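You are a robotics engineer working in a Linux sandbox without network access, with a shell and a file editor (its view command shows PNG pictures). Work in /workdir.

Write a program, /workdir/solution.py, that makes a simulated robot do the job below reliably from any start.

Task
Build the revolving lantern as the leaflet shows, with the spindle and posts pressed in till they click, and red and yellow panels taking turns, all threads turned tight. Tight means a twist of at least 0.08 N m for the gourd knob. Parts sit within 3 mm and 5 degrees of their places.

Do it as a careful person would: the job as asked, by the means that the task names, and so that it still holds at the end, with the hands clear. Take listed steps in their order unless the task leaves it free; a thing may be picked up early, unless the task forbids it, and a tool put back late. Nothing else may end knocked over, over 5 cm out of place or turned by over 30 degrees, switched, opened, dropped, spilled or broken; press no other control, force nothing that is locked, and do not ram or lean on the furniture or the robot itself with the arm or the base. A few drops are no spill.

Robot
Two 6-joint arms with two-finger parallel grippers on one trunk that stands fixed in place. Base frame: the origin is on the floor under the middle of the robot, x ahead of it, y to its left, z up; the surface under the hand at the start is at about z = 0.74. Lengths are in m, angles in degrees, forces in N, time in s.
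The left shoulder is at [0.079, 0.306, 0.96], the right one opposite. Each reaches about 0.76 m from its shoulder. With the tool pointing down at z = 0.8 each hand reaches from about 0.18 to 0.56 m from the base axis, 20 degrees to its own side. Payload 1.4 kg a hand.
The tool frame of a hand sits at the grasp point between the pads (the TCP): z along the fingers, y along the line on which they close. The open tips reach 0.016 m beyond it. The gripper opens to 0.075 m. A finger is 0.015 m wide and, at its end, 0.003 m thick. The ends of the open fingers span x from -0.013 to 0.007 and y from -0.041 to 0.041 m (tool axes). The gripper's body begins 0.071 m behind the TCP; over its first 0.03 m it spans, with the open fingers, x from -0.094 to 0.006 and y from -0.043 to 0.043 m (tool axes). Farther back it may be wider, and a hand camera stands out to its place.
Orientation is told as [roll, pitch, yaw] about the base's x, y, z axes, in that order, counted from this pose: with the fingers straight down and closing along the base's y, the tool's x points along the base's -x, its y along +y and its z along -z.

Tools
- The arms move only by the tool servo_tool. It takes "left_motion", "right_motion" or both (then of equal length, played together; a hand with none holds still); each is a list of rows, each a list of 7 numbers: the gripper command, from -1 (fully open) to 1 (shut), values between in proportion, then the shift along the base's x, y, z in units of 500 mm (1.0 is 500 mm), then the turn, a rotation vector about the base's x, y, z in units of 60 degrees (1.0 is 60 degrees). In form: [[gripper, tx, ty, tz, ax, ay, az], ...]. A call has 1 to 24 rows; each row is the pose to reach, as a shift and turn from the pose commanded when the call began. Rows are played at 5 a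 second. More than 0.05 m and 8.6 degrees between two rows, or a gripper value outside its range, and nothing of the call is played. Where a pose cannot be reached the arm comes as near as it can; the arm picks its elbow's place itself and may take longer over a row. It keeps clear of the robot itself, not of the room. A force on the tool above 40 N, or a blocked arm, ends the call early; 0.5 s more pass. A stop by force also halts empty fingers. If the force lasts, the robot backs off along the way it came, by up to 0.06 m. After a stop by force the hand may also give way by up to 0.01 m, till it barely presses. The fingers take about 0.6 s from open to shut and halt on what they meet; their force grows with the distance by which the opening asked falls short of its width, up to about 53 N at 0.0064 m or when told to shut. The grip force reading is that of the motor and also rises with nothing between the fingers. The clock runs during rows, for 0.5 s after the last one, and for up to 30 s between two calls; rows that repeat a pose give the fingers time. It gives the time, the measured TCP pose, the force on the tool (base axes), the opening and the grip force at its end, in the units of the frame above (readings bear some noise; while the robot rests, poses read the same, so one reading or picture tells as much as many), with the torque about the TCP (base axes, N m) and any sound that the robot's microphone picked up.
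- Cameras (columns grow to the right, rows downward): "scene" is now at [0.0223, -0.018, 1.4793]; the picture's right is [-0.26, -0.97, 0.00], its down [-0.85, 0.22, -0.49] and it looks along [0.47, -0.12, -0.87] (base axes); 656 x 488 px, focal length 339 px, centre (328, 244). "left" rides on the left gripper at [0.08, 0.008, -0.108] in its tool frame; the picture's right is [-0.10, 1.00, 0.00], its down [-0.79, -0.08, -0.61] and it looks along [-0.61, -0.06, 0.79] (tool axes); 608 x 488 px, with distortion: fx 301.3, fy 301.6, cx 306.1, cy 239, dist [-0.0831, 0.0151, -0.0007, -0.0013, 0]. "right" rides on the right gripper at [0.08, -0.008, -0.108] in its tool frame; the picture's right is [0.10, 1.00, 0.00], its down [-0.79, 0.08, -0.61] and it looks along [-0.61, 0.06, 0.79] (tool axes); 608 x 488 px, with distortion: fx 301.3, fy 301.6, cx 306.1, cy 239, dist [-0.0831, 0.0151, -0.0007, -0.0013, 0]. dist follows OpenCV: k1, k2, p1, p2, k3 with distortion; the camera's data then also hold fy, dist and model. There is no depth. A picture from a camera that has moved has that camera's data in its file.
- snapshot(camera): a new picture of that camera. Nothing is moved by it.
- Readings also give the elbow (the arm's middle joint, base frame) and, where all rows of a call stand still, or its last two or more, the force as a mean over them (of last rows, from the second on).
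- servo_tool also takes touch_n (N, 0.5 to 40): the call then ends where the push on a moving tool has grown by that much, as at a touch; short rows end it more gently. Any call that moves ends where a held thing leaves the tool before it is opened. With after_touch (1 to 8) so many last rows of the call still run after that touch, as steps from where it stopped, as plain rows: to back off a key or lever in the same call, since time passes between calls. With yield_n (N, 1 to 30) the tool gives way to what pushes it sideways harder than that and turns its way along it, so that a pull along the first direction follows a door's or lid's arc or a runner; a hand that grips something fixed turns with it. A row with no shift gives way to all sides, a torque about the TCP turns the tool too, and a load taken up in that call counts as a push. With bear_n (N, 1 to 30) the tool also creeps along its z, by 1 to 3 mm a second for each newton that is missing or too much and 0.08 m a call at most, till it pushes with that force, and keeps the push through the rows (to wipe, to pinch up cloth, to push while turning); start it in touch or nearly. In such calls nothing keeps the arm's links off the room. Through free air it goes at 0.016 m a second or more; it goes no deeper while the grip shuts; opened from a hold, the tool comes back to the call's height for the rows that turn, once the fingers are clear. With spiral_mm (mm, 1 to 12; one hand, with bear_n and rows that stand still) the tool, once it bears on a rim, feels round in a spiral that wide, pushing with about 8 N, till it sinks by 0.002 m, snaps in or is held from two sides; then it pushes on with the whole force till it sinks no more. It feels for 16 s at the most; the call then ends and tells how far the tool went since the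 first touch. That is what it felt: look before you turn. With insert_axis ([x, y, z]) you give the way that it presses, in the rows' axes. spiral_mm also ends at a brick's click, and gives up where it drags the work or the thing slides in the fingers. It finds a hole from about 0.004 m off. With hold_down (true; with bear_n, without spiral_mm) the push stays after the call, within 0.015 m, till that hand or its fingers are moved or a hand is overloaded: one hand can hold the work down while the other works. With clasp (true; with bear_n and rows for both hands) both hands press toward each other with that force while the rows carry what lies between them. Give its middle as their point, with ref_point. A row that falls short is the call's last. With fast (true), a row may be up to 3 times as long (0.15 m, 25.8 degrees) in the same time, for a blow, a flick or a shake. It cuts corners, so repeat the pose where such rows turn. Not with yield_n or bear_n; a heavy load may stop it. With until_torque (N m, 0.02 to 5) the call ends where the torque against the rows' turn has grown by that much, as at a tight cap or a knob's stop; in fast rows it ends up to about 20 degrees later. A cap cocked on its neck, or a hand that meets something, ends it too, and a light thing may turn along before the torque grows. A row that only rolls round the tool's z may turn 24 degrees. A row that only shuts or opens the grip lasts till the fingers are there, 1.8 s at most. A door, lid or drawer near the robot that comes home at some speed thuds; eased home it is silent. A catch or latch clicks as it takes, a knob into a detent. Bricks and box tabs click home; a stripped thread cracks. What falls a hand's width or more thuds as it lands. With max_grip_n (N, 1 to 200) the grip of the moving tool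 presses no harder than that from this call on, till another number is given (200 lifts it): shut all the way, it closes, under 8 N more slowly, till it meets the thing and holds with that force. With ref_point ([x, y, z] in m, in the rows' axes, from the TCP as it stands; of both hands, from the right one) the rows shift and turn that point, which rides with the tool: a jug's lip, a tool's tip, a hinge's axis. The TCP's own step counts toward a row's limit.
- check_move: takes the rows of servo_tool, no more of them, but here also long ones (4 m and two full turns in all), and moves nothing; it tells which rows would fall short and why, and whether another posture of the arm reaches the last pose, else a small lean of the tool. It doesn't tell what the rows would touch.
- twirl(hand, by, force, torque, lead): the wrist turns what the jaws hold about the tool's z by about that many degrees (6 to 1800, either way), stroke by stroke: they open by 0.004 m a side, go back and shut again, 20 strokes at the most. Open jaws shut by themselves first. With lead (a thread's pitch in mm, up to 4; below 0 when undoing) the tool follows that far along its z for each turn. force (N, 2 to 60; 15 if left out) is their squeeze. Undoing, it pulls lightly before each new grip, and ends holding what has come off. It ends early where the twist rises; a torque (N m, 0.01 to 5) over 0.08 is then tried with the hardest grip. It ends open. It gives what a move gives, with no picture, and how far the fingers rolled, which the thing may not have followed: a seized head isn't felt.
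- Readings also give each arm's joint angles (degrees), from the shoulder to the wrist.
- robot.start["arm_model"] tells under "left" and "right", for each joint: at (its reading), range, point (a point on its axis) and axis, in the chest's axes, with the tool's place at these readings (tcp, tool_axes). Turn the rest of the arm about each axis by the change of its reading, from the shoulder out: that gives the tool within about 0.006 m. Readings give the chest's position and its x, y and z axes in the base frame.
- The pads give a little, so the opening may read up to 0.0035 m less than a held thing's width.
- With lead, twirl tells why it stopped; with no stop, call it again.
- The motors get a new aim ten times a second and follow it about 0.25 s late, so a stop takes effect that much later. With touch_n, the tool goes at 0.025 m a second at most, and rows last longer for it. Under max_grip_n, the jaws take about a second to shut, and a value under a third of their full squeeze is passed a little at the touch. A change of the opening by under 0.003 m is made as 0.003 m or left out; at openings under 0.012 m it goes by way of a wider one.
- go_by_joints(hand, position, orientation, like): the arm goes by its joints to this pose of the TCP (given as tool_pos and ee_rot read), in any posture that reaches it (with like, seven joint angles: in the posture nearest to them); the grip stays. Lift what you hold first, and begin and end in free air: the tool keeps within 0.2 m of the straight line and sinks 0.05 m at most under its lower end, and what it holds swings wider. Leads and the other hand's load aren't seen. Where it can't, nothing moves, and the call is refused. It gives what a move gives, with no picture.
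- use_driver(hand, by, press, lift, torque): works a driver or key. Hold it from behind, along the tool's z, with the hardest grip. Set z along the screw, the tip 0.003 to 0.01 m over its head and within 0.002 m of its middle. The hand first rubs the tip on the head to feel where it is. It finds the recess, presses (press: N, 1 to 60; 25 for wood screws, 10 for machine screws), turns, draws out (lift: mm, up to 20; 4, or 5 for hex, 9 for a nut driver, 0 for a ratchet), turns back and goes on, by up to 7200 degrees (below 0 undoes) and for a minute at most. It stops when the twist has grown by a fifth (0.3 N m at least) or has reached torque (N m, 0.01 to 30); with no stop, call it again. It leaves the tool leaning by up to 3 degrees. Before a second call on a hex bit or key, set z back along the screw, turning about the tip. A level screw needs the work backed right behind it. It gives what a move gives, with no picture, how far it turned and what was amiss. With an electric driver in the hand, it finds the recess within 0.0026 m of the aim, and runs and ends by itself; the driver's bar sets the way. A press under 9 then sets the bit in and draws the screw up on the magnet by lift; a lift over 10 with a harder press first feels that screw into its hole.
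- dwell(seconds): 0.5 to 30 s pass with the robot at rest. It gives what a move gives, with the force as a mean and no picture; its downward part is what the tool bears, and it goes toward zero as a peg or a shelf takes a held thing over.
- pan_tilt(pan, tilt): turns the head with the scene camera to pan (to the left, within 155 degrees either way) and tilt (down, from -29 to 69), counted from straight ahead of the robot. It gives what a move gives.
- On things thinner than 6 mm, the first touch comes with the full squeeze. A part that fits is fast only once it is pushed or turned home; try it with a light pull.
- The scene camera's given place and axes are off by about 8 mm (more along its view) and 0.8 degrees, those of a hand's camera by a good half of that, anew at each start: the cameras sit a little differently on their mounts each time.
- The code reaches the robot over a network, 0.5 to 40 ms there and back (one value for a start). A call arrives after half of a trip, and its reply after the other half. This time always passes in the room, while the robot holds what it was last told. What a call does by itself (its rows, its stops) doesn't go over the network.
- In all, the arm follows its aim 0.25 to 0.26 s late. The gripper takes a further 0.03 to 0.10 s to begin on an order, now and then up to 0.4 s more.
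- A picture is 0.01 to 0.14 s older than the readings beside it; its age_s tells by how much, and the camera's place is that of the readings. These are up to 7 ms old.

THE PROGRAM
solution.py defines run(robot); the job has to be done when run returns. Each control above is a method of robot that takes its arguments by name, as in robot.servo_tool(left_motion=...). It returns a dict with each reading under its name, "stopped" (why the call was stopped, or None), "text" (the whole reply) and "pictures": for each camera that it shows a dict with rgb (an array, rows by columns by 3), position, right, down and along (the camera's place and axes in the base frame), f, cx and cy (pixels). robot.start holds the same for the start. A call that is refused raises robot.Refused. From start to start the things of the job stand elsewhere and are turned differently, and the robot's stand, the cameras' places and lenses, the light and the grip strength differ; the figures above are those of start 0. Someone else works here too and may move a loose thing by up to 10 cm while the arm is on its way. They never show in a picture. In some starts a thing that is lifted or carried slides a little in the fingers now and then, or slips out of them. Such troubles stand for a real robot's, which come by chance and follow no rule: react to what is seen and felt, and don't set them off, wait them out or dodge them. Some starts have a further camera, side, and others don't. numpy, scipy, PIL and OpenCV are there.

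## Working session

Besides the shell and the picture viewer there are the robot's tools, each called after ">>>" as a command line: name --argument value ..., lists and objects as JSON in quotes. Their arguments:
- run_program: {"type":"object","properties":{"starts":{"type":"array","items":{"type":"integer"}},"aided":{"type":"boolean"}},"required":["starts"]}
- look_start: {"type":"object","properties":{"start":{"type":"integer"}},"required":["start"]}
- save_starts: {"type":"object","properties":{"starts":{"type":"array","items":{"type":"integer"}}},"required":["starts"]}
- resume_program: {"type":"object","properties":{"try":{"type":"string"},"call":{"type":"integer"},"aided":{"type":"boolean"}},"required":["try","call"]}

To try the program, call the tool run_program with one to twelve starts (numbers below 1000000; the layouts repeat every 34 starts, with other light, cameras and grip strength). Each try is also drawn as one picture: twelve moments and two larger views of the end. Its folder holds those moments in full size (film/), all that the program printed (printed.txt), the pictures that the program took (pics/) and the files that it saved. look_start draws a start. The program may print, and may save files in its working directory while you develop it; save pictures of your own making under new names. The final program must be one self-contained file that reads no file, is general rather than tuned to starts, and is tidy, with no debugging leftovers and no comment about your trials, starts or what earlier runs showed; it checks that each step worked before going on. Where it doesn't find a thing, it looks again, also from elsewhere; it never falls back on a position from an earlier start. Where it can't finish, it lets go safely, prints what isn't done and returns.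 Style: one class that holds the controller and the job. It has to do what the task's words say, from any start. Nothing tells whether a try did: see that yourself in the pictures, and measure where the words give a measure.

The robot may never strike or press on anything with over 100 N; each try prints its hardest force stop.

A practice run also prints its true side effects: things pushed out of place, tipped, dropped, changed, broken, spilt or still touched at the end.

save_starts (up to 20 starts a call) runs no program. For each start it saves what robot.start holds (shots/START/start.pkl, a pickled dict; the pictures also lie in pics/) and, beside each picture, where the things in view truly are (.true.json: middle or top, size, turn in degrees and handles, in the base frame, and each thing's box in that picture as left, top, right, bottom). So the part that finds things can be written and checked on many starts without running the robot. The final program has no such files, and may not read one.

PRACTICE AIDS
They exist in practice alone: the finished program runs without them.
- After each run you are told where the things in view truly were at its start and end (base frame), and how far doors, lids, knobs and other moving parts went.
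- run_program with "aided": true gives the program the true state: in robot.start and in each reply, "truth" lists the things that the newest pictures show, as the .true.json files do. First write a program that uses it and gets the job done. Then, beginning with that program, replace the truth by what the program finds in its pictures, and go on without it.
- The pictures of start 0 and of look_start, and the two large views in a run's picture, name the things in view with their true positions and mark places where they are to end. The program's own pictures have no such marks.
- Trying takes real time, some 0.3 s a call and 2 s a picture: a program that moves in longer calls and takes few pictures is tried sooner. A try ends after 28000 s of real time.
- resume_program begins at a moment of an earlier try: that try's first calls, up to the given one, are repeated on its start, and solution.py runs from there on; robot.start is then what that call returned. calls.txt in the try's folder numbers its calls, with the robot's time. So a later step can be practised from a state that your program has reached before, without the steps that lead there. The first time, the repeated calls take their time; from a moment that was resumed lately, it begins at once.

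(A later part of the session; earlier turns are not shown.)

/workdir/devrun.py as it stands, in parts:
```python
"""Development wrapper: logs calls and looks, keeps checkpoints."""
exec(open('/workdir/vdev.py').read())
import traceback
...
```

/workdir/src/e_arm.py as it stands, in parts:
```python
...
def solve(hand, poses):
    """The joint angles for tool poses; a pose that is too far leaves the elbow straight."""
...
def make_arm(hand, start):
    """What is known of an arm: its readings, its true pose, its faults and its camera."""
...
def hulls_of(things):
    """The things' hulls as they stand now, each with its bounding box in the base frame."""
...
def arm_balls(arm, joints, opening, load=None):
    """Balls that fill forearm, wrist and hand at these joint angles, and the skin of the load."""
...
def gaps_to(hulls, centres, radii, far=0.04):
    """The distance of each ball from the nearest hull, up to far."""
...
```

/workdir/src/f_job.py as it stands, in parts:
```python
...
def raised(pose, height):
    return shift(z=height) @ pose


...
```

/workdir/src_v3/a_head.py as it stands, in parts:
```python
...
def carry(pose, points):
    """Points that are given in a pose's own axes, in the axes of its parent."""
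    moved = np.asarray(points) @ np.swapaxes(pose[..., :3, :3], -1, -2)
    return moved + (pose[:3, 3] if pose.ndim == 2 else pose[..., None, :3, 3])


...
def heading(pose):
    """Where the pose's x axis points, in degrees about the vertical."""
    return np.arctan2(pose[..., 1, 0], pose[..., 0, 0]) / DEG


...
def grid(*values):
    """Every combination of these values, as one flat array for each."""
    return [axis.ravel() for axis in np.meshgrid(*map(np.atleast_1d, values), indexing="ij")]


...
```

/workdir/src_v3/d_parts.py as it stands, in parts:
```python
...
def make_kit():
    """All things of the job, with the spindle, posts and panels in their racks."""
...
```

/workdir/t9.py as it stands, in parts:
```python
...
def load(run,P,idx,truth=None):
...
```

```bash
cd /workdir && cat src/c_vision.py
```

```text
# ---------------------------------------------------------------- solids and frames

COLOURS = {name: np.array(tone) for name, tone in {
    "table": (-0.13, -0.10, 5.0), "maroon": (0.33, 0.05, 4.35), "gold": (0.20, 0.68, 4.8),
    "wood": (0.16, 0.36, 4.8), "rack": (0.24, 0.26, 4.4), "red": (0.80, 0.15, 4.4),
    "yellow": (0.18, 0.65, 4.7), "steel": (0.05, 0.06, 4.8), "paper": (0.05, 0.05, 5.3),
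    "drum": (0.04, 0.16, 4.9), "finger": (0.03, 0.03, 4.0),
}.items()}
TONE_WEIGHT = np.array([1.0, 1.0, 0.3])


def polygon(radius, sides=20, start=0.0):
    angles = start * DEG + np.arange(sides) * 2 * np.pi / sides
    return radius * np.c_[np.cos(angles), np.sin(angles)]


def rectangle(x0, x1, y0, y1):
    return np.array([[x0, y0], [x1, y0], [x1, y1], [x0, y1]], float)


def solid(colour, lower, z0, z1, upper=None, place=None, traced=True):
    """A convex solid between two outlines (mm, anticlockwise). Untraced ones only hide others."""
    upper = lower if upper is None else upper
    n = len(lower)
    corners = np.r_[np.c_[lower, np.full(n, z0)], np.c_[upper, np.full(n, z1)]] * MM
    corners = corners if place is None else carry(place, corners)
    i, j = np.arange(n), (np.arange(n) + 1) % n
    normals = np.cross(corners[j + n] - corners[i], corners[i + n] - corners[j])
    axis = np.cross(corners[1] - corners[0], corners[2] - corners[1])
    normals = np.r_[normals, [-axis, axis]]
    normals /= np.linalg.norm(normals, axis=1, keepdims=True)
    return Record(
        colour=colour, corners=corners, normals=normals, traced=traced,
        offsets=(normals @ corners.T).max(1),
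        edges=np.r_[np.c_[i, j], np.c_[i + n, j + n], np.c_[j, j + n]],
        faces=np.r_[np.c_[i, i * 0 + n], np.c_[i, i * 0 + n + 1], np.c_[i, j]])


def lathe(colour, profile, sides=20, place=None, traced=True):
    """Solids of a turned shape; the profile lists (height, radius) in mm."""
    return [solid(colour, polygon(r0, sides), z0, z1, polygon(r1, sides), place, traced)
            for (z0, r0), (z1, r1) in zip(profile, profile[1:]) if z1 > z0]


def frame(pose, parent=None, solids=(), doubt=None):
    """A frame that may carry solids. Its doubt, a covariance in its own axes, lets a fit move it."""
    return Record(pose=pose, parent=parent, solids=list(solids), doubt=doubt,
                  seen=0.0, count=0, total=0)


def lineage(item):
    return [] if item is None else [item] + lineage(item.parent)


def rides_on(item, other):
    return any(link is other for link in lineage(item))


def placed(item):
    return np.eye(4) if item is None else placed(item.parent) @ item.pose


def hang(item, parent):
    """Gives the frame another parent and leaves it where it is."""
    item.pose, item.parent = inverse(placed(parent)) @ placed(item), parent


# ---------------------------------------------------------------- pictures

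def camera_pose(picture):
    pose = shift(*picture["position"])
    axes = np.c_[picture["right"], picture["down"], picture["along"]]
    pose[:3, :3] = Rotation.from_matrix(axes).as_matrix()
    return pose


def make_view(picture, eye, bodies=()):
    """An undistorted picture with its tones (two of colour, one of brightness), seen from eye."""
    rgb = np.asarray(picture["rgb"], np.float32)
    focal, centre = picture["f"], np.array([picture["cx"], picture["cy"]])
    if picture.get("dist") is not None:
        lens = np.array([[focal, 0, centre[0]], [0, picture.get("fy", focal), centre[1]], [0, 0, 1]])
        flat = np.array([[focal, 0, centre[0] + 24], [0, focal, centre[1] + 16], [0, 0, 1]])
        size = (rgb.shape[1] + 48, rgb.shape[0] + 32)
        maps = cv2.initUndistortRectifyMap(lens, np.asarray(picture["dist"], float), None, flat,
                                           size, cv2.CV_32FC1)
        valid = ((maps[0] > 1) & (maps[0] < rgb.shape[1] - 2)
                 & (maps[1] > 1) & (maps[1] < rgb.shape[0] - 2))
        rgb = cv2.remap(rgb, *maps, cv2.INTER_CUBIC, borderMode=cv2.BORDER_REPLICATE).clip(0, 255)
        centre = centre + (24, 16)
    else:
        valid = np.ones(rgb.shape[:2], bool)
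    rgb = cv2.GaussianBlur(rgb, (0, 0), 0.6)
    log = np.log(rgb + 10)
    tones = np.dstack([log[..., 0] - log[..., 1], log[..., 1] - log[..., 2], log.mean(2)])
    coarse = cv2.resize(tones, None, fx=0.125, fy=0.125, interpolation=cv2.INTER_AREA).reshape(-1, 3)
    blueness = -coarse @ (1, 2, 0)
    on_table_top = blueness > max(np.percentile(blueness, 96) - 0.16, 0.1)
    if on_table_top.mean() > 0.03:
        tones += (COLOURS["table"] - np.median(coarse[on_table_top], axis=0)).astype(np.float32)
    return Record(rgb=rgb, tones=tones, valid=valid.astype(np.float32), focal=focal,
                  centre=centre - 0.5, eye=eye, bodies=list(bodies))


def project(view, points):
    """Pixels of points that are given in the camera's axes."""
    return view.centre + view.focal * points[..., :2] / np.maximum(points[..., 2:], 1e-3)


def pixels_of(view, points):
    return project(view, carry(inverse(placed(view.eye)), points))


def rays_of(view, pixels):
    return np.c_[(pixels - view.centre) / view.focal, np.ones(len(pixels))]


def on_level(view, pixels, height):
    """The points at a height that are seen at these pixels."""
    eye = placed(view.eye)
    rays = rays_of(view, pixels) @ eye[:3, :3].T
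    return eye[:3, 3] + rays * (height - eye[2, 3]) / np.minimum(rays[:, 2:], -1e-3)


def sample(image, pixels):
    flat = np.asarray(pixels, np.float32).reshape(-1, 2)
    rows = len(flat) // 1024 + 1
    table = np.zeros((rows * 1024, 2), np.float32)
    table[:len(flat)] = flat
    values = cv2.remap(image, table.reshape(rows, 1024, 2), None, cv2.INTER_LINEAR, borderValue=0)
    return values.reshape(rows * 1024, -1)[:len(flat)].reshape(pixels.shape[:-1] + image.shape[2:])


def cast(view, pixels, bodies):
    """Depth, expected tones and the solid's id at these pixels; the table lies behind it all."""
    rays = rays_of(view, pixels)
    depth, owner = np.full(len(pixels), 9.0), np.zeros(len(pixels), int)
    tones = np.tile(COLOURS["table"], (len(pixels), 1))
    to_eye = inverse(placed(view.eye))
    across, down = pixels.T.copy()
    for body in bodies:
        pose = placed(body)
        relative = to_eye @ pose
        origin = inverse(relative)[:3, 3]
        for part in body.solids:
            outline = project(view, carry(relative, part.corners))
            low, high = outline.min(0), outline.max(0)
            near = np.flatnonzero((across >= low[0]) & (across <= high[0])
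                                  & (down >= low[1]) & (down <= high[1]))
            if not len(near):
                continue
            slope = rays[near] @ (relative[:3, :3] @ part.normals.T)
            crossing = (part.offsets - part.normals @ origin) / np.where(slope == 0, 1e-12, slope)
            entries = np.where(slope < 0, crossing, -9)
            entry, face = entries.max(1), entries.argmax(1)
            hit = (entry < np.where(slope >= 0, crossing, 9).min(1)) & (entry > 0.01)
            hit &= entry < depth[near]
            depth[near[hit]], owner[near[hit]] = entry[hit], id(part)
            tones[near[hit]] = COLOURS[part.colour]
            if part.colour != "finger":
                tones[near[hit], 2] += 0.45 * (part.normals[face[hit]] @ pose[2, :3] - 1)
    return depth, tones, owner


def outline(view, body, spacing):
    """Points on those of the body's edges that face the camera, whether hidden or not."""
    relative = inverse(placed(view.eye)) @ placed(body)
    origin = inverse(relative)[:3, 3]
    lines, owners = [np.zeros((0, 2, 3))], []
    for part in body.solids:
        if part.traced:
            facing = (part.normals @ origin > part.offsets)[part.faces]
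            sharp = (part.normals[part.faces].prod(1).sum(1) < 0.7) & facing.all(1)
            lines.append(part.corners[part.edges[sharp | (facing[:, 0] != facing[:, 1])]])
            owners += [id(part)] * len(lines[-1])
    lines = np.concatenate(lines)
    seen = carry(relative, lines)
    keep = (seen[..., 2] > 0.03).all(1)
    lines, owners, ends = lines[keep], np.array(owners, int)[keep], project(view, seen[keep])
    lengths = np.linalg.norm(ends[:, 1] - ends[:, 0], axis=1).clip(1e-6, 900)
    bounds = np.r_[0, np.cumsum(lengths)]
    marks = np.arange(spacing / 2, bounds[-1], spacing)
    line = np.searchsorted(bounds, marks) - 1
    along = ((marks - bounds[line]) / lengths[line])[:, None]
    points = lines[line, 0] * (1 - along) + lines[line, 1] * along
    normals = (ends[line, 1] - ends[line, 0]) @ np.array([[0, 1], [-1, 0]])
    normals /= np.linalg.norm(normals, axis=1, keepdims=True)
    seen = carry(relative, points)
    pixels = project(view, seen)
    keep = sample(view.valid, pixels) > 0.99
    return points[keep], pixels[keep], normals[keep], seen[keep, 2], owners[line][keep]


def trace(view, bodies, spacing=4.0):
    """Points on the bodies' visible edges, with the change of tone expected across each."""
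    outlines = [outline(view, body, spacing) for body in bodies]
    index = np.repeat(np.arange(len(bodies)), [len(entry[0]) for entry in outlines])
    points, pixels, normals, distance, owner = map(np.concatenate, zip(*outlines))
    depth, tones, hit = cast(view, np.r_[pixels - 1.2 * normals, pixels + 1.2 * normals], view.bodies)
    depth, tones, own = depth.reshape(2, -1), tones.reshape(2, -1, 3), hit.reshape(2, -1) == owner
    change = (tones[1] - tones[0]) * TONE_WEIGHT
    slack = 1.5 * MM + 4 * distance / view.focal
    keep = (depth > distance - np.where(own, 4, 1) * slack).all(0)
    keep &= (depth.min(0) < distance + 2 * slack) & (np.linalg.norm(change, axis=1) > 0.09)
    return Record(bodies=bodies, index=index[keep], points=points[keep], pixels=pixels[keep],
                  normals=normals[keep], change=change[keep])


def evidence(view, normals, expected, pixels):
    """How well (0 to 1) the picture shows each edge point's change of tone at its pixels."""
    step = 1.5 * normals[:, None]
    change = (sample(view.tones, pixels + step) - sample(view.tones, pixels - step)) * TONE_WEIGHT
    size = np.linalg.norm(expected, axis=1)[:, None]
    along = np.einsum("nkc,nc->nk", change, expected) / size
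    agreement = along / (np.sqrt(np.einsum("nkc,nkc->nk", change, change)) + 0.02)
    inside = sample(view.valid, pixels + step) * sample(view.valid, pixels - step) > 0.99
    return np.clip(along / (0.6 * size), 0, 1) * np.clip(1.25 * agreement, 0, 1) * inside


def match(view, edges, reach):
    """For each edge point, the pixel of the picture's edge along its normal, and a weight."""
    offsets = np.arange(-reach - 1, reach + 1.01, 0.5)
    pixels = edges.pixels[:, None] + offsets[:, None] * edges.normals[:, None]
    profile = sample(view.rgb, pixels)
    slope = np.linalg.norm(profile[:, 2:] - profile[:, :-2], axis=2)
    before, middle, after = slope[:, :-2], slope[:, 1:-1], slope[:, 2:]
    offsets = offsets[2:-2]
    support = evidence(view, edges.normals, edges.change, pixels[:, 2:-2])
    score = support * (middle >= before) * (middle > after) * np.sqrt(middle / (middle + 15))
    best = (score * np.exp(-0.5 * (offsets / reach) ** 2)).argmax(1)
    pick = np.arange(len(best)), best
    curve = np.minimum(before[pick] - 2 * middle[pick] + after[pick], -1e-6)
    fine = np.clip(0.25 * (before[pick] - after[pick]) / curve, -0.25, 0.25)
    goals = edges.pixels + (offsets[best] + fine)[:, None] * edges.normals
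    return goals, np.where(score[pick] > 0.15, support[pick], 0)


def edge_rows(view, edges, free):
    """The edge points' present pixels, and how they move along their normals with each frame."""
    eye = placed(view.eye)
    poses = np.array([placed(body) for body in edges.bodies])[edges.index]
    points = np.einsum("nij,nj->ni", poses[:, :3, :3], edges.points) + poses[:, :3, 3]
    seen = carry(inverse(eye), points)
    depth = np.maximum(seen[:, 2:], 1e-3)
    pull = np.c_[edges.normals, -(edges.normals * seen[:, :2]).sum(1, keepdims=True) / depth]
    pull = (pull * view.focal / depth) @ eye[:3, :3].T
    rows = np.zeros((len(points), 6 * len(free)))
    for k, item in enumerate(free):
        signs = np.array([int(rides_on(body, item)) - rides_on(view.eye, item)
                          for body in edges.bodies])[edges.index, None]
        pose = placed(item)
        rows[:, 6 * k:6 * k + 3] = signs * pull @ pose[:3, :3]
        rows[:, 6 * k + 3:6 * k + 6] = signs * np.cross(points - pose[:3, 3], pull) @ pose[:3, :3]
    return project(view, seen), rows


def adjust(found, free, priors, scale):
    """Moves the free frames so that the edge points meet their matches, ignoring strays."""
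    stiffness = block_diag(*[inverse(item.doubt) for item in free])
    for _ in range(4):
        normal = stiffness.copy()
        pull = -stiffness @ np.concatenate([to_twist(inverse(prior) @ item.pose)
                                            for prior, item in zip(priors, free)])
        for view, edges, goals, weights in found:
            pixels, rows = edge_rows(view, edges, free)
            miss = ((goals - pixels) * edges.normals).sum(1)
            weights = weights / (1 + (miss / scale) ** 2) ** 2 / max(scale, 1.5) ** 2
            normal += rows.T @ (rows * weights[:, None])
            pull += rows.T @ (weights * miss)
        step = np.linalg.solve(normal, pull)
        for k, item in enumerate(free):
            item.pose = item.pose @ from_twist(step[6 * k:6 * k + 6])
    return inverse(normal)


def patches(edges, size=8, most=48):
    """Sets of neighbouring edge points, shared out so that small bodies have their say."""
    generator = np.random.default_rng(0)
    labels = np.unique(np.c_[edges.index, edges.pixels // 48], axis=0, return_inverse=True)[1].ravel()
    groups = [np.flatnonzero(labels == label) for label in np.unique(labels)]
    groups = np.array([group[np.linspace(0, len(group) - 1, size).astype(int)]
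                       for group in groups if len(group) >= 5], int).reshape(-1, size)
    owners = edges.index[groups[:, 0]]
    ranks = generator.random(len(groups)) * np.sqrt(np.bincount(owners)[owners])
    return groups[np.argsort(ranks)[:most]]


def rough_fit(view, bodies, free):
    """Searches all that the frames' doubts allow for the poses that best explain the picture."""
    edges = trace(view, bodies)
    groups = patches(edges)
    if not len(groups):
        return
    root = np.linalg.cholesky(block_diag(*[item.doubt for item in free]))
    moves = np.stack([edge_rows(view, Record(**{**vars(edges), "normals": edges.normals * 0 + axis}),
                                free)[1][groups].mean(1) @ root for axis in np.eye(2)], 1)
    modes = np.linalg.svd(moves.reshape(-1, len(root)), full_matrices=False)[2][:10]
    moves = moves @ modes.T
    half = int(np.clip(1.5 * np.percentile(np.linalg.norm(moves, axis=2), 85), 4, 32))
    steps, members = 2.0 * np.arange(-half, half + 1), groups.ravel()
    maps = evidence(view, edges.normals[members], edges.change[members],
                    edges.pixels[members, None] + np.column_stack(grid(steps, steps)))
    maps = maps.reshape(*groups.shape, len(steps), len(steps)).mean(1) ** 2
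    maps = sum(share * maximum_filter(maps, (1, width, width))
               for share, width in ((0.35, 1), (0.35, 3), (0.2, 5), (0.1, 11)))
    maps = np.pad(maps, ((0, 0), (1, 1), (1, 1)))

    def merit(guesses):
        cells = np.rint(moves @ guesses.T / 2).clip(-half - 1, half + 1).astype(int) + half + 1
        support = maps[np.arange(len(groups))[:, None], cells[:, 0], cells[:, 1]]
        return support.mean(0) - 0.004 * (guesses ** 2).sum(1)

    generator = np.random.default_rng(0)
    guesses = generator.normal(size=(5000, len(modes))) * generator.uniform(0.3, 1.4, (5000, 1))
    guesses = guesses[np.argsort(-merit(guesses))[:250]]
    merits = merit(guesses)
    for k in range(70):
        trials = guesses + generator.uniform(0, 0.6, (250, 1)) * (
            generator.permutation(guesses) - generator.permutation(guesses))
        scores = merit(trials)
        better = scores > merits
        guesses[better], merits[better] = trials[better], scores[better]
        if k % 10 == 9:
            kept = np.tile(np.argsort(-merits)[:125], 2)
            guesses, merits = guesses[kept], merits[kept]
    for item, twist in zip(free, (root @ modes.T @ guesses[merits.argmax()]).reshape(-1, 6)):
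        item.pose = item.pose @ from_twist(twist)


def fit(sights, free, priors=None, search=False, reaches=(5, 4, 2.5, 2)):
    """Fits the free frames to sights, pairs of a view and the bodies to be matched in it.

    With search, a rough fit comes first. A body's `seen` becomes the share of its edge points
    that were found, and `count` their number. Returns the covariance of the free frames.
    """
    priors = priors or [item.pose.copy() for item in free]
    if search:
        rough_fit(*sights[0], free)
    for reach in reaches:
        traces = [(view, trace(view, bodies)) for view, bodies in sights]
        found = [(view, edges, *match(view, edges, reach)) for view, edges in traces]
        covariance = adjust(found, free, priors, reach / 2)
    tally = {id(body): np.zeros(2) for _, bodies in sights for body in bodies}
    for view, edges, goals, weights in found:
        miss = ((goals - edge_rows(view, edges, [])[0]) * edges.normals).sum(1)
        good = (abs(miss) < 1.2) & (weights > 0.3)
        for k, body in enumerate(edges.bodies):
            tally[id(body)] += good[edges.index == k].sum(), (edges.index == k).sum()
            body.count, body.total = tally[id(body)]
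            body.seen = body.count / max(body.total, 1)
    return covariance


def covered(view, bodies):
    """A mask of the pixels that these bodies cover, with a small margin."""
    mask = np.zeros(view.valid.shape, np.uint8)
    for body in bodies:
        relative = inverse(placed(view.eye)) @ placed(body)
        for part in body.solids:
            corners = carry(relative, part.corners)
            if corners[:, 2].min() > 0.01:
                hull = cv2.convexHull(np.round(project(view, corners)).astype(np.int32))
                cv2.fillConvexPoly(mask, hull, 1)
    return np.maximum(cv2.dilate(mask, np.ones((5, 5))), 1 - view.valid).astype(np.float32)


def in_sight(view, points):
    """Whether points on the table are in the picture, with none of the known bodies near them."""
    return sample(1 - covered(view, view.bodies), pixels_of(view, points)) > 0.99


def likeness(tones, expected):
    difference = (tones - expected) * TONE_WEIGHT
    return np.exp(-(difference ** 2).sum(-1) / (2 * (0.1 + 0.2 * abs(expected[..., :2]).max(-1)) ** 2))


def swatches(view, bodies, count=90):
    """Points on the bodies with their expected tones, and points of the table close around."""
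    corners = pixels_of(view, np.concatenate([carry(placed(body), part.corners)
                                              for body in bodies for part in body.solids]))
    low, high = corners.min(0), corners.max(0)
    low, high = low - 0.12 * (high - low) - 2, high + 0.12 * (high - low) + 2
    pixels = np.column_stack(grid(*np.linspace(low, high, 44).T))
    depth, tones, _ = cast(view, pixels, bodies)
    inside = (depth < 9).reshape(44, 44).astype(np.uint8)
    beside = cv2.dilate(inside, np.ones((7, 7))) > cv2.dilate(inside, np.ones((3, 3)))
    chosen = [np.random.default_rng(0).permutation(np.flatnonzero(mask))[:count]
              for mask in (inside, beside)]
    points = carry(placed(view.eye), rays_of(view, pixels[chosen[0]]) * depth[chosen[0], None])
    return points, tones[chosen[0]], on_level(view, pixels[chosen[1]], TABLE)


def colour_scores(view, bodies, offsets, hidden):
    """How well (0 to 1) the picture shows the bodies' colours when they are shifted by offsets."""
    points, tones, beside = swatches(view, bodies)
    scores = np.ones(len(offsets))
    for spots, expected, unknown in ((points, tones, 0.15), (beside, COLOURS["table"], 0.6)):
        pixels = pixels_of(view, spots + offsets[:, None])
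        blind = np.maximum(sample(hidden, pixels), 1 - sample(view.valid, pixels))
        value = (likeness(sample(view.tones, pixels), expected) * (1 - blind) + unknown * blind).mean(1)
        scores *= value if spots is points else 0.4 + 0.6 * value
    return scores


def locate(view, bodies, region, rests, step=0.004):
    """Where in a region (x0, x1, y0, y1) of the table the bodies' colours are best seen.

    Gives a score (0 to 1) and a pose for each resting pose of the first body, which carries
    the others, the best first. What view.bodies cover is left out.
    """
    root = bodies[0]
    hidden = covered(view, [body for body in view.bodies if not rides_on(body, root)])
    colours = {part.colour for body in bodies for part in body.solids}
    alike = np.max([likeness(view.tones, COLOURS[colour]) for colour in colours], 0) * (1 - hidden)
    x, y = grid(np.arange(*region[:2], step), np.arange(*region[2:], step))
    middle = np.array([x.mean(), y.mean(), TABLE])
    offsets = np.c_[x, y, np.full(len(x), TABLE)] - middle
    root.pose = shift(*middle) @ rests[len(rests) // 2]
    spots = swatches(view, bodies, 16)[0]
    rough = sample(alike.astype(np.float32), pixels_of(view, spots + offsets[:, None])).sum(1)
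    offsets = offsets[np.argsort(-rough)[:2500]]
    found = []
    for rest in rests:
        root.pose = shift(*middle) @ rest
        scores = colour_scores(view, bodies, offsets, hidden)
        found.append((scores.max(), shift(*offsets[scores.argmax()]) @ root.pose))
    return sorted(found, key=lambda entry: -entry[0])


def redness(view, panel):
    """How many more red than yellow pixels the view shows on a panel's paper."""
    x, z = grid(np.linspace(-0.03, 0.03, 30), np.linspace(0.01, 0.114, 50))
    pixels = np.unique(pixels_of(view, carry(placed(panel), np.c_[x, 0 * x, z])).round(), axis=0)
    pixels = pixels[(cast(view, pixels, view.bodies)[2] == id(panel.solids[1]))
                    & (sample(view.valid, pixels) > 0.99)]
    tones = sample(view.tones, pixels)
    return (likeness(tones, COLOURS["red"]) - likeness(tones, COLOURS["yellow"])).sum()


def retoned(view, tones):
    return Record(**{**vars(view), "tones": tones.astype(np.float32)})


def red_as_yellow(view):
    """The view as it would be if all red paper were yellow."""
    red = likeness(view.tones, COLOURS["red"]) > likeness(view.tones, COLOURS["rack"])
    return retoned(view, np.where(red[..., None], COLOURS["yellow"], view.tones))


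def fingers_only(view):
    """The view as it would be with nothing but the table behind the fingers."""
    share = np.sqrt(likeness(view.tones, COLOURS["finger"]))[..., None]
    return retoned(view, share * COLOURS["finger"] + (1 - share) * COLOURS["table"])
```

```bash
cd /workdir && cat vdev.py | head -40; cat dry.py; cat alldry.sh
```

```text
import glob,pickle,json,time,os,sys
for _f in sorted(glob.glob('/workdir/src/[a-z]_*.py')):
    exec(compile(open(_f).read(),_f,'exec'))
from PIL import Image,ImageDraw
np.set_printoptions(precision=3,suppress=True,linewidth=170)
def tw(T): t=to_twist(T);return np.r_[t[:3]/MM,t[3:]/DEG].round(2)
def draw(view,bodies,s=2,box=None,rot=True):
    im=cv2.resize(view.rgb.astype('u1'),None,fx=s,fy=s,interpolation=cv2.INTER_CUBIC)
    e=trace(view,bodies,2.5) if bodies else None
    if e is not None and len(e.pixels):
        g,w=match(view,e,2);o=np.linalg.norm(g-e.pixels,axis=1)
        for p,oo,ww in zip(e.pixels,o,w):
            c=(0,255,0) if ww>.3 and abs(oo)<.7 else (255,255,0) if ww>.3 else (255,0,255)
            q=np.round((p+.5)*s-.5).astype(int)
            if 0<=q[0]<im.shape[1]-1 and 0<=q[1]<im.shape[0]-1: im[q[1]:q[1]+(s>2)+1,q[0]:q[0]+(s>2)+1]=c
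    if box is not None:
        box=np.maximum(np.array(box),0).astype(int);im=im[box[1]*s:box[3]*s,box[0]*s:box[2]*s]
    return (im[::-1,::-1] if rot else im).copy()
def around(view,body,m=12):
    p=pixels_of(view,carry(placed(body),np.concatenate([s.corners for s in body.solids])))
    return np.r_[p.min(0)-m,p.max(0)+m]
def sheet(ims,cols=2,out='/workdir/v/m.png'):
    h=max(i.shape[0] for i in ims);w=max(i.shape[1] for i in ims)
    M=np.zeros((h*((len(ims)+cols-1)//cols),w*cols,3),'u1')
    for k,i in enumerate(ims): M[k//cols*h:k//cols*h+i.shape[0],k%cols*w:k%cols*w+i.shape[1]]=i
    Image.fromarray(M).save(out)
def shape_fit2(P,keys,items,iters=3,reach=2.5,prior=3.0,spacing=3):
    """items: (sights, free, priors); sights: (view, body, make)"""
    P=dict(P);P0=dict(P)
    for it in range(iters):
        cache={}
        def get(make):
            if make not in cache:
                S=make(P);ed=lambda S:np.concatenate([s.corners[s.edges] for s in S if s.traced]);A=ed(S)
                cache[make]=S,A,np.stack([(ed(make({**P,k:P[k]+.05}))-A)/.05 for k in keys],-1)
            return cache[make]
        H=np.eye(len(keys))/prior**2;g=np.array([(P0[k]-P[k])/prior**2 for k in keys]);res=[]
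        for sights,free,pri in items:
            for view,body,make in sights:
                if make: body.solids=get(make)[0]
"""Offline dry run with ideal arms and eyes."""
from vdev import *
import vdev,traceback
LAY=pickle.load(open('/workdir/layouts.pkl','rb'))
class Refused(Exception): pass
class Fake:
    Refused=Refused
    def __init__(s,st): s.start=st;s.t=0;s.n=0;s.pose={h:read_pose(st,h) for h in SIDE};s.cmd=dict(s.pose);s.w={h:.075 for h in SIDE};s.turned=0;s.b=None;s.minroom=1
    def reply(s,**k):
        r=dict(stopped=None,t=s.t,**k)
        for h in SIDE:
            r[h+'_tool_pos']=s.pose[h][:3,3];r[h+'_ee_rot']=Rotation.from_matrix((s.pose[h]@FINGERS_DOWN)[:3,:3]).as_euler('xyz',degrees=True)
            r[h+'_gripper_width']=s.w[h];r[h+'_moment']=[0,0,.4 if s.turned>2100 else .05]
        return r
    def servo_tool(s,**k):
        h='left' if 'left_motion' in k else 'right';rows=np.array(k[h+'_motion']);s.n+=1;s.t+=.2*len(rows)+.6;b=s.b;arm=b.arms[h];ex={}
        P=[s.cmd[h]]+[stepped(s.cmd[h],np.array([r[1:4]*.5,r[4:]*60])) for r in rows];f=3 if k.get('fast') else 1
        for p,q in zip(P,P[1:]):
            d=np.linalg.norm(step_between(p,q),axis=1)
            assert d[0]<=.05*f and d[1]<=8.6*f,d
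        q=solve(h,np.array(P[1:]));err=apart(links(h,q)[-1],np.array(P[1:])).max()
        if err>.003 or joint_margin(q).min()<0: b.log('  unreachable',h,'%.3f %.1f'%(err,joint_margin(q).min()),[f.name for f in traceback.extract_stack()][-6:-1])
        was=s.pose[h];s.cmd[h]=s.pose[h]=P[-1];o=(1-rows[-1,0])*.0375;stop=None
        if o<1e-6: o=(arm.plan.ways.width if arm.load else b.taking)-.001
        if abs(o-s.w[h])>.003 and len(rows)==1: s.t+=.5
        s.w[h]=o
        if arm.load is not None:
            tr=lambda p:true_pose(arm,solve(h,p));T=tr(P[-1]);L=T@arm.grip.pose@arm.load.pose
            low=carry(L,arm.load.skin)[:,2].min()-TABLE
            if low<0: s.pose[h]=raised(P[-1],-low)
            for seat in arm.plan.seats:
                H=holding_at(arm,seat);d=(T-H)[:3,3]
                if seat.parent is not None and d[2]<0 and apart(tr(P[0]),H)<.15 and (np.hypot(*d[:2])<.005 or apart(tr(was),H)<.001):
                    s.pose[h]=reading_for(arm,H)
                    if d[2]<-.008: ex['heard']='snap'
        if 'until_torque' in k:
            s.turned+=abs(sum(step_between(p,q)[1][2] for p,q in zip(P,P[1:])))
            if s.turned>2100: stop='torque'
        r=s.reply(**ex);r['stopped']=stop;return r
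class Dry(LanternBuilder):
    taking=.028;verbose=False
    def log(s,*a): s.lines.append(' '.join(map(str,a)))
    def hand_view(s,arm): return None
    def scene_view(s): return 'scene'
    def sort_panels(s,view):
        for k,c in enumerate('rryyry'): s.kit['panel %d'%(k+1)].solids[1].colour='red' if c=='r' else 'yellow';s.redness['panel %d'%(k+1)]=(c=='r')*100-k
    def look(s,arm,*a,**k):
        s.robot.t+=.5
        for t in s.kit.values(): t.seen=.8
        if s.kit['knob'].parent is s.kit['crown'] and s.robot.turned>2100: s.kit['knob'].pose=shift(z=KNOB_HOME)
        return 'view'
    def confirm(s,arm,thing,watched=False): s.look(arm)
    def find(s,view,thing,near=None):
        if not thing.known: thing.pose=s.lay[thing.name][0].copy();thing.known=True;thing.doubt=on_table(thing.pose)
        return True
    def survey(s):
        for arm in s.arms.values(): s.park(arm)
        for n in s.lay: s.find(None,s.kit[n])
        s.sort_panels(None)
        for arm in s.arms.values():
            if s.inspect(s.base.pose[None,:3,3],arm=arm) is None: s.log('no view',arm.name)
    def take(s,thing,plan):
        s.taking=plan.ways.width;s.log('take',thing.name,plan.arm.name,'%.1f'%plan.cost,'t%.0f'%s.robot.t);s.costs.append((thing.name,plan.arm.name[0],plan.cost));super().take(thing,plan)
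    def watch(s,arm,poses,target):
        r=super().watch(arm,poses,target)
        if not r and apart(arm.tool.pose,poses[-2])<.03: s.log('  no watcher for',arm.load.name)
        return r
    def attempt(s,step,*a,**k):
        def w(*a):
            try: step(*a)
            except RuntimeError as e: s.log('  TROUBLE',a,e,[f.name for f in traceback.extract_tb(e.__traceback__)][2:]);raise
        return super().attempt(w,*a,**{**k,'tries':min(k.get('tries',2),2)})
def make(S,lay=None):
    st=pickle.load(open('/workdir/shots/%d/start.pkl'%S,'rb'));r=Fake(st);b=Dry(r);r.b=b;b.lay=lay or LAY[S%34];b.lines=[];b.costs=[]
    if os.environ.get('F'):
        for k,a in enumerate(b.arms.values()): a.faults=np.random.default_rng([S,k,int(os.environ['F'])]).normal(size=72)*.8;set_reading(a,a.read)
    return b
if __name__=='__main__':
    import io,contextlib
    for S in eval(sys.argv[1]):
        b=make(S);t0=time.time();o=io.StringIO()
        with contextlib.redirect_stdout(o): b.build()
        print(S,o.getvalue().split('\n')[-2][:70],'sim %.0f cpu %.0f calls %d'%(b.robot.t,time.time()-t0,b.robot.n),'base',tw(b.base.pose)[[0,1,5]].round(),
              ' '.join('%s%s:%s%.0f'%(n[:2],n[-1] if ' ' in n else '',h,c) for n,h,c in b.costs if c>4 or n in('base','knob','ring')),flush=True)
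        for l in dict.fromkeys(b.lines):
            if l.startswith(('  ','no')) or len(sys.argv)>2: print('   ',l[:190])
export OMP_NUM_THREADS=1
python3 dry.py "range(0,17)" > d0.txt 2>&1 & python3 dry.py "range(17,34)" > d1.txt 2>&1; wait; cat d0.txt d1.txt | sed 's/The lantern is built/OK/; s/the job has stopped before//' | cut -c1-170
```

```bash
cd /workdir && cat > t41.py <<'EOF'
exec(open('/workdir/vdev.py').read())
import re,collections
out=pickle.load(open('runs/026_start0/out.pkl','rb'))
st=pickle.load(open('shots/0/start.pkl','rb'))
arms={h:make_arm(h,st) for h in SIDE}
kit=make_kit();H=hulls_of([kit['trunk']])
C=collections.Counter();rows=[]
for h,P,r in out:
    t=r['text']
    C[re.sub(r'[-\d.]+','N',t)[:110]]+=1
    J=solve(h,P)
    c,rad=arm_balls(arms[h],J,.075)
    g=gaps_to(H,c,rad,.1)
    m=re.search(r"row 6: the arm would meet the robot's body; short by ([\d.]+)",t)
    rows.append((g.min(),g.argmin(),float(m.group(1)) if m else (0 if 'every' in t else -1),h,c[g.argmin()]))
for k,v in C.most_common(): print(v,k)
rows.sort(key=lambda r:r[0])
for lo in np.arange(-20,20,4):
    s=[r for r in rows if lo<=r[0]*1000<lo+4 and r[2]>=0]
    print(lo,len(s),sum(r[2]>0 for r in s))
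print(len(rad),[ (round(r[0]*1000),r[1],r[2],r[4].round(3).tolist()) for r in rows if r[2]>0 and r[0]>0.008])
EOF
python3 t41.py
```

```text
262 every row is in reach
58 left hand would fall short: row N (row N: the arm would meet the robot's body; short by N m and N degrees; no 
46 right hand would fall short: row N (row N: the arm would meet the robot's body; short by N m and N degrees; no
14 right hand would fall short: row N, N (row N: the arm would meet the robot's body; short by N m and N degrees;
10 left hand would fall short: row N, N, N (row N: joint N at its end (N is at the shoulder); short by N m and N 
7 left hand would fall short: row N, N (row N: the arm would meet the robot's body; short by N m and N degrees; 
2 left hand would fall short: row N (row N: the arm would meet the robot's body; short by N m and N degrees; ano
1 right hand would fall short: row N (row N: the arm would meet the robot's body; short by N m and N degrees; an
-20 15 13
-16 36 27
-12 30 17
-8 29 14
-4 34 16
0 32 6
4 52 9
8 52 2
12 45 2
16 44 1
100 [(9, np.int64(64), 0.03, [0.178, -0.057, 0.803]), (11, np.int64(77), 0.041, [0.187, 0.027, 0.853]), (14, np.int64(64), 0.043, [0.183, 0.351, 0.823]), (15, np.int64(64), 0.026, [0.184, 0.394, 0.829]), (19, np.int64(77), 0.036, [0.195, -0.253, 0.849])]
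```

```bash
cd /workdir && cat > t41.py <<'EOF'
exec(open('/workdir/vdev.py').read())
import re,collections
from scipy.optimize import least_squares,minimize
out=pickle.load(open('runs/026_start0/out.pkl','rb'))
st=pickle.load(open('shots/0/start.pkl','rb'))
arms={h:make_arm(h,st) for h in SIDE}
kit=make_kit();H=hulls_of([kit['trunk']])
B=[];F=[]
for h,P,r in out:
    t=r['text']
    m=re.search(r"row 6 \(row 6: the arm would meet the robot's body; short by ([\d.]+)",t)
    if m and float(m.group(1))<.049:
        Q=raised(P,float(m.group(1)))
        c,rad=arm_balls(arms[h],solve(h,Q),.075);B.append((c,h,Q))
    elif 'every' in t:
        c,rad=arm_balls(arms[h],solve(h,P),.075);F.append((c,h,P))
print(len(B),len(F))
CB=np.array([b[0] for b in B]);CF=np.array([b[0] for b in F])
g=gaps_to(H,CB,rad,.1)
for k in np.argsort(-g.min(1))[::2]:
    j=g[k].argmin();print('%5.1f'%(g[k].min()*1000),j,(CB[k,j]*1000).round(),rad[j],B[k][1],heading(B[k][2]@FINGERS_DOWN).round())
print('free')
g=gaps_to(H,CF,rad,.1)
for k in np.argsort(g.min(1))[:30]:
    j=g[k].argmin();print('%5.1f'%(g[k].min()*1000),j,(CF[k,j]*1000).round(),rad[j],F[k][1],heading(F[k][2]@FINGERS_DOWN).round())
EOF
python3 t41.py
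```

```text
100 262
 18.7 64 [ 187. -284.  860.] 0.008450000000000001 right 116.0
 16.6 2 [ 170. -242. 1105.] 0.05 right 138.0
 15.4 64 [184. 394. 855.] 0.008450000000000001 left 117.0
 13.0 64 [175. 322. 880.] 0.008450000000000001 left 106.0
  9.2 64 [178. -57. 833.] 0.008450000000000001 right 92.0
  6.9 8 [168.   1. 857.] 0.0015891129032258064 left 24.0
  5.8 73 [174.  83. 864.] 0.008450000000000001 left -83.0
  5.7 73 [ 174. -157.  865.] 0.008450000000000001 right -66.0
  4.7 59 [172. 208. 858.] 0.007129156908665106 left -111.0
  4.3 73 [173. -97. 866.] 0.008450000000000001 left -85.0
  4.1 55 [ 170. -111.  870.] 0.007129156908665106 right 112.0
  3.8 69 [172. -91. 866.] 0.008450000000000001 left -132.0
  3.7 28 [ 166. -398.  869.] 0.0035366935483870966 right 63.0
  3.0 99 [112.  37. 899.] 0.031 right 38.0
  2.3 33 [ 165. -182.  867.] 0.0035366935483870966 right -47.0
  1.5 11 [163. -73. 862.] 0.0015891129032258064 right -53.0
  1.2 11 [163. 182. 864.] 0.0015891129032258064 left -116.0
  1.1 8 [ 163. -426.  863.] 0.0015891129032258064 right 38.0
  0.7 9 [162. 217. 862.] 0.0015891129032258064 left -100.0
  0.4 29 [164.  17. 865.] 0.0035366935483870966 left -112.0
  0.3 21 [163.  47. 865.] 0.002794758064516129 left -125.0
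  0.1 15 [159. 131. 867.] 0.0021455645161290323 left -113.0
 -0.0 11 [ 141. -437.  862.] 0.0015891129032258064 right -57.0
 -0.3 68 [ 157. -442.  869.] 0.008450000000000001 right 24.0
 -0.6 11 [161.  59. 861.] 0.0015891129032258064 left -33.0
 -1.3 7 [160. 105. 865.] 0.0015891129032258064 left 39.0
 -1.7 54 [ 164. -125.  869.] 0.007129156908665106 right 128.0
 -2.3 11 [111. -22. 864.] 0.0015891129032258064 left -119.0
 -2.4 53 [160. 437. 868.] 0.00569824355971897 left 1.0
 -2.4 7 [ 156. -136.  864.] 0.0015891129032258064 right 21.0
 -2.6 6 [159. 427. 864.] 0.0015891129032258064 left 77.0
 -2.7 8 [159. -13. 862.] 0.0015891129032258064 right 19.0
 -2.9 10 [158. 178. 864.] 0.0015891129032258064 left -19.0
 -3.0 11 [ 143. -412.  864.] 0.0015891129032258064 right -129.0
 -3.2 8 [158. -73. 862.] 0.0015891129032258064 right 5.0
 -3.3 8 [143. 105. 863.] 0.0015891129032258064 right 87.0
 -3.6 11 [ 151. -100.  863.] 0.0015891129032258064 left -75.0
 -3.6 8 [122. 422. 863.] 0.0015891129032258064 left 147.0
 -3.7 11 [130. -89. 863.] 0.0015891129032258064 left -85.0
 -3.9 54 [160. 406. 868.] 0.007129156908665106 left 143.0
 -4.1 9 [147. 342. 862.] 0.0015891129032258064 left -19.0
 -4.2 8 [157. -48. 862.] 0.0015891129032258064 right 23.0
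 -4.5 8 [ 154. -171.  862.] 0.0015891129032258064 right 107.0
 -4.7 8 [145.  58. 862.] 0.0015891129032258064 right 74.0
 -4.9 6 [147. 388. 862.] 0.0015891129032258064 left 124.0
 -5.0 6 [122. -71. 862.] 0.0015891129032258064 left 40.0
 -5.5 9 [149.  82. 861.] 0.0015891129032258064 left -49.0
-11.3 99 [180. 118. 865.] 0.031 left 50.0
-13.9 99 [177. 410. 862.] 0.031 left 23.0
-17.4 99 [ 171. -354.  872.] 0.031 right -101.0
free
-19.0 99 [126.  61. 877.] 0.031 right -4.0
-16.2 99 [ 87. -40. 880.] 0.031 left -25.0
-15.6 99 [175. 436. 839.] 0.031 left -3.0
-15.4 99 [164. 450. 854.] 0.031 left -22.0
-14.8 99 [ 169. -449.  862.] 0.031 right -24.0
-14.7 99 [ 176. -272.  822.] 0.031 right 46.0
-14.3 99 [174. 265. 873.] 0.031 left -40.0
-14.0 99 [ 148. -161.  882.] 0.031 right -52.0
-13.4 99 [ 97. 165. 883.] 0.031 left -42.0
-12.5 99 [103.  55. 883.] 0.031 left -22.0
-12.4 99 [179. -29. 852.] 0.031 right 56.0
-11.6 99 [176. 152. 876.] 0.031 left 50.0
-11.5 99 [ 179. -184.  867.] 0.031 right -57.0
-11.4 99 [167.   6. 883.] 0.031 right -1.0
-10.7 99 [180.  81. 821.] 0.031 left -7.0
-10.3 99 [127. -54. 886.] 0.031 left -1.0
 -9.6 2 [ 144. -264. 1103.] 0.05 right -1.0
 -9.5 99 [179. 240. 875.] 0.031 left -59.0
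 -9.4 99 [160.  58. 887.] 0.031 left 42.0
 -9.3 99 [ 136. -440.  886.] 0.031 right 36.0
 -8.8 99 [182. 332. 827.] 0.031 left 12.0
 -8.7 99 [120.   7. 887.] 0.031 left 5.0
 -8.7 99 [172.  22. 884.] 0.031 left -54.0
 -8.1 99 [  94. -440.  887.] 0.031 right -51.0
 -7.8 99 [175. 423. 882.] 0.031 left -54.0
 -7.6 99 [160. 458. 849.] 0.031 left 63.0
 -7.5 99 [180.  84. 878.] 0.031 right -32.0
 -7.3 99 [184. 230. 825.] 0.031 left -4.0
 -7.2 99 [ 184. -120.  842.] 0.031 right -27.0
 -7.1 99 [184. -37. 816.] 0.031 left 18.0
```

```bash
cd /workdir && grep -h -B3 -A3 "out of reach" runs/025_start259/log.txt | cut -c1-330 | head -40; python3 - <<'EOF'
import glob,re
for f in sorted(glob.glob('/workdir/runs/02[45]_start*/log.txt')):
    L=open(f).read().split('\n');o=[]
    for i,l in enumerate(L):
        if 'snap' in l and '#' in l:
            # count pushes since the last rel line
            n=0;j=i
            while j>0 and not L[j].startswith('rel'): n+=1;j-=1
            m=re.search(r'F\[(.*?)\]',l)
            o.append('%d(%s)'%(n,m.group(1).split(',')[2].strip()))
    print(f.split('/')[-2],' '.join(o))
EOF
```

```text
  #282 t288.4  l 2rows g0 d[-0.1 -0.  -8.2] r[ 0.  0. -0.] -> [192.2 -31.7 889.7] F[-0.6, 1.1, 3.5] M[0.15, 0.06, -0.04] w17.1  
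  #283 t289.7  l 4rows g0 d[-11.7  29.2 -22.8] r[ 7.7  3.1 -0.1] -> [191.8 -30.9 888.4] F[0.8, -1.5, 10.9] M[-0.01, 0.01, 0.02] w17.1  
  #284 t290.6  l 2rows g0 d[-4.2 10.3 -9.5] r[ 2.6  1.  -0. ] -> [191.8 -30.4 887.8] F[0.5, -0.5, 14.3] M[0.0, 0.05, -0.02] w17.1  
  #285 t291.3  l 2rows g0 d[-4.2 10.5 -8.2] r[ 2.6  1.  -0. ] -> [191.9 -30.2 887.8] F[-0.3, -0.2, 14.0] M[0.0, 0.04, -0.02] w17.1  {'left hand out of reach, approached as far as the arm can': "row 1 (row 1: the arm would meet the robot's body; short by 0.007 m and 1.0 degrees)"}
rel post 4 [-1.27  2.1  -0.19  0.44  0.42  0.05] seen 0.59
  #286 t292.0  l 1rows g0 d[ 0.7 -1.   0.2] r[-0.3 -0.5 -0. ] -> [191.7 -29.9 886.9] F[-2.6, 2.8, 11.8] M[-0.11, -0.13, 0.07] w17.1  {'heard': 'snap'}
  #287 t293.2  l 1rows g30 d[0. 0. 0.] r[0. 0. 0.] -> [181.9 -12.5 863.5] F[0.0, -1.1, 1.3] M[-0.03, -0.08, -0.02] w30.2  
024_start205 1(2.0) 3(14.4) 3(15.3) 4(20.6) 2(7.4) 4(18.4) 5(24.1)
024_start213 4(20.1) 3(14.3) 4(19.7) 2(12.2) 4(18.6) 5(22.7) 5(22.5)
024_start216 3(16.2) 3(15.8) 4(19.6) 5(22.4) 3(14.5) 3(13.7) 3(18.6)
024_start228 1(1.6) 3(14.7) 3(14.7) 3(15.2) 5(23.6) 5(24.1) 2(8.9)
025_start240 
025_start241 1(3.9) 4(18.7) 3(13.2) 2(8.0) 3(16.5) 4(21.9) 3(14.6)
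025_start242 
025_start244 3(12.8) 3(18.3) 2(11.4) 5(21.6) 4(19.8) 3(13.5) 3(14.5)
025_start245 4(21.1) 2(10.3) 4(19.1) 3(15.2) 3(12.8) 3(16.2) 3(17.1)
025_start248 4(20.2) 3(15.6) 2(10.8) 3(13.1) 3(15.6) 5(23.8) 4(19.0)
025_start252 3(16.0) 2(12.5) 2(11.1) 4(19.5) 4(21.4) 3(16.3) 2(10.3)
025_start255 2(9.9) 4(19.2) 3(15.8) 1(2.2) 5(22.5) 5(22.8) 4(16.5)
025_start259 1(-0.2) 4(20.0) 4(19.6) 3(17.6) 1(11.8)
025_start261 4(20.9) 4(19.3) 3(14.3) 1(0.1) 3(16.8) 2(9.3) 2(10.9)
025_start264 2(11.2) 3(15.5) 3(13.1) 1(2.2) 5(22.8) 3(14.4) 3(16.8)
025_start270 3(16.1) 4(16.9) 3(16.8) 3(16.8) 3(15.8) 4(19.6) 2(7.1)
```

```bash
cd /workdir && cat >> t41.py <<'EOF'
print('----')
g=gaps_to(H,CB,rad,.1).min(1);bad=np.flatnonzero(g>.005)
TB=np.array([B[k][2] for k in bad]);TF=np.array([f[2] for f in F]);TA=np.array([b[2] for b in B])
X=np.column_stack(grid(np.arange(-110,30,5),np.arange(-90,91,5),np.arange(-140,0,5)))*MM
gb=np.array([gaps_to(H[:1],carry(T,X),0,.1) for T in TB])
ok=np.ones(len(X),bool)
gf=np.array([gaps_to(H[:1],carry(T,X),0,.02) for T in np.r_[TF,TA]]).min(0)
sc=(abs(gb)<.004).sum(0)*(gf>-.005)
for k in np.argsort(-sc)[:12]: print(X[k]*1000,sc[k],(gb[:,k]*1000).round(),round(gf[k]*1000))
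print((g[bad]*1000).round())
EOF
python3 t41.py | sed -n '/----/,$p'
```

```text
----
[-95.  65. -55.] 9 [ -3.  -3. 100. 100. 100.  -4. 100. 100.  -3.   1.   3.  -2. 100.  -3.  16.  -4.] -4
[-95.  65. -60.] 9 [  2.   2. 100. 100. 100.  -0. 100. 100.   1.   1.   3.  -0. 100.   2.  21.   0.] 0
[-80.  70. -50.] 9 [ -1.  -1. 100. 100. 100.   1.  92. 100.   2.   4.  -2.   1. 100.   2.   5.   2.] -2
[-85.  70. -50.] 9 [ -3.  -4. 100. 100. 100.  -2.  96. 100.  -1.   1.  -2.  -1. 100.  -2.   7.  -2.] -4
[-90.  65. -55.] 9 [ -0.  -2. 100. 100. 100.  -1. 100. 100.   0.   3.   3.   0. 100.  -1.  14.  -1.] -2
[-90.  65. -50.] 9 [ -1.  -1. 100. 100. 100.  -3. 100. 100.  -4.   4.   3.   1. 100.  -2.   9.  -2.] -4
[-85.  70. -55.] 9 [ -3.  -2. 100. 100. 100.   2.  98. 100.   3.   1.  -2.   1. 100.   0.  11.   1.] -3
[-90.  70. -55.] 9 [ -4.  -2. 100. 100. 100.  -1. 100. 100.   0.  -1.  -2.  -2. 100.  -1.  14.  -1.] -4
[-95.  70. -60.] 9 [  2.   2. 100. 100. 100.  -0. 100. 100.   1.  -4.  -2.  -0. 100.   2.  21.   0.] -4
[-100.   65.  -60.] 9 [  3.   1. 100. 100. 100.  -3. 100. 100.  -1.  -1.   3.  -3. 100.   0.  23.  -2.] -3
[-90.  70. -60.] 8 [  1.   3. 100. 100. 100.   3. 100. 100.   4.  -2.  -2.   2. 100.   3.  18.   3.] -2
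[-90.  65. -60.] 8 [  1.   3. 100. 100. 100.   3. 100. 100.   4.   3.   3.   2. 100.   3.  18.   3.] 1
[15. 14.  8.  6.  6. 13.  7.  5. 10. 19.  9. 17.  6. 17.  6. 15.]
```

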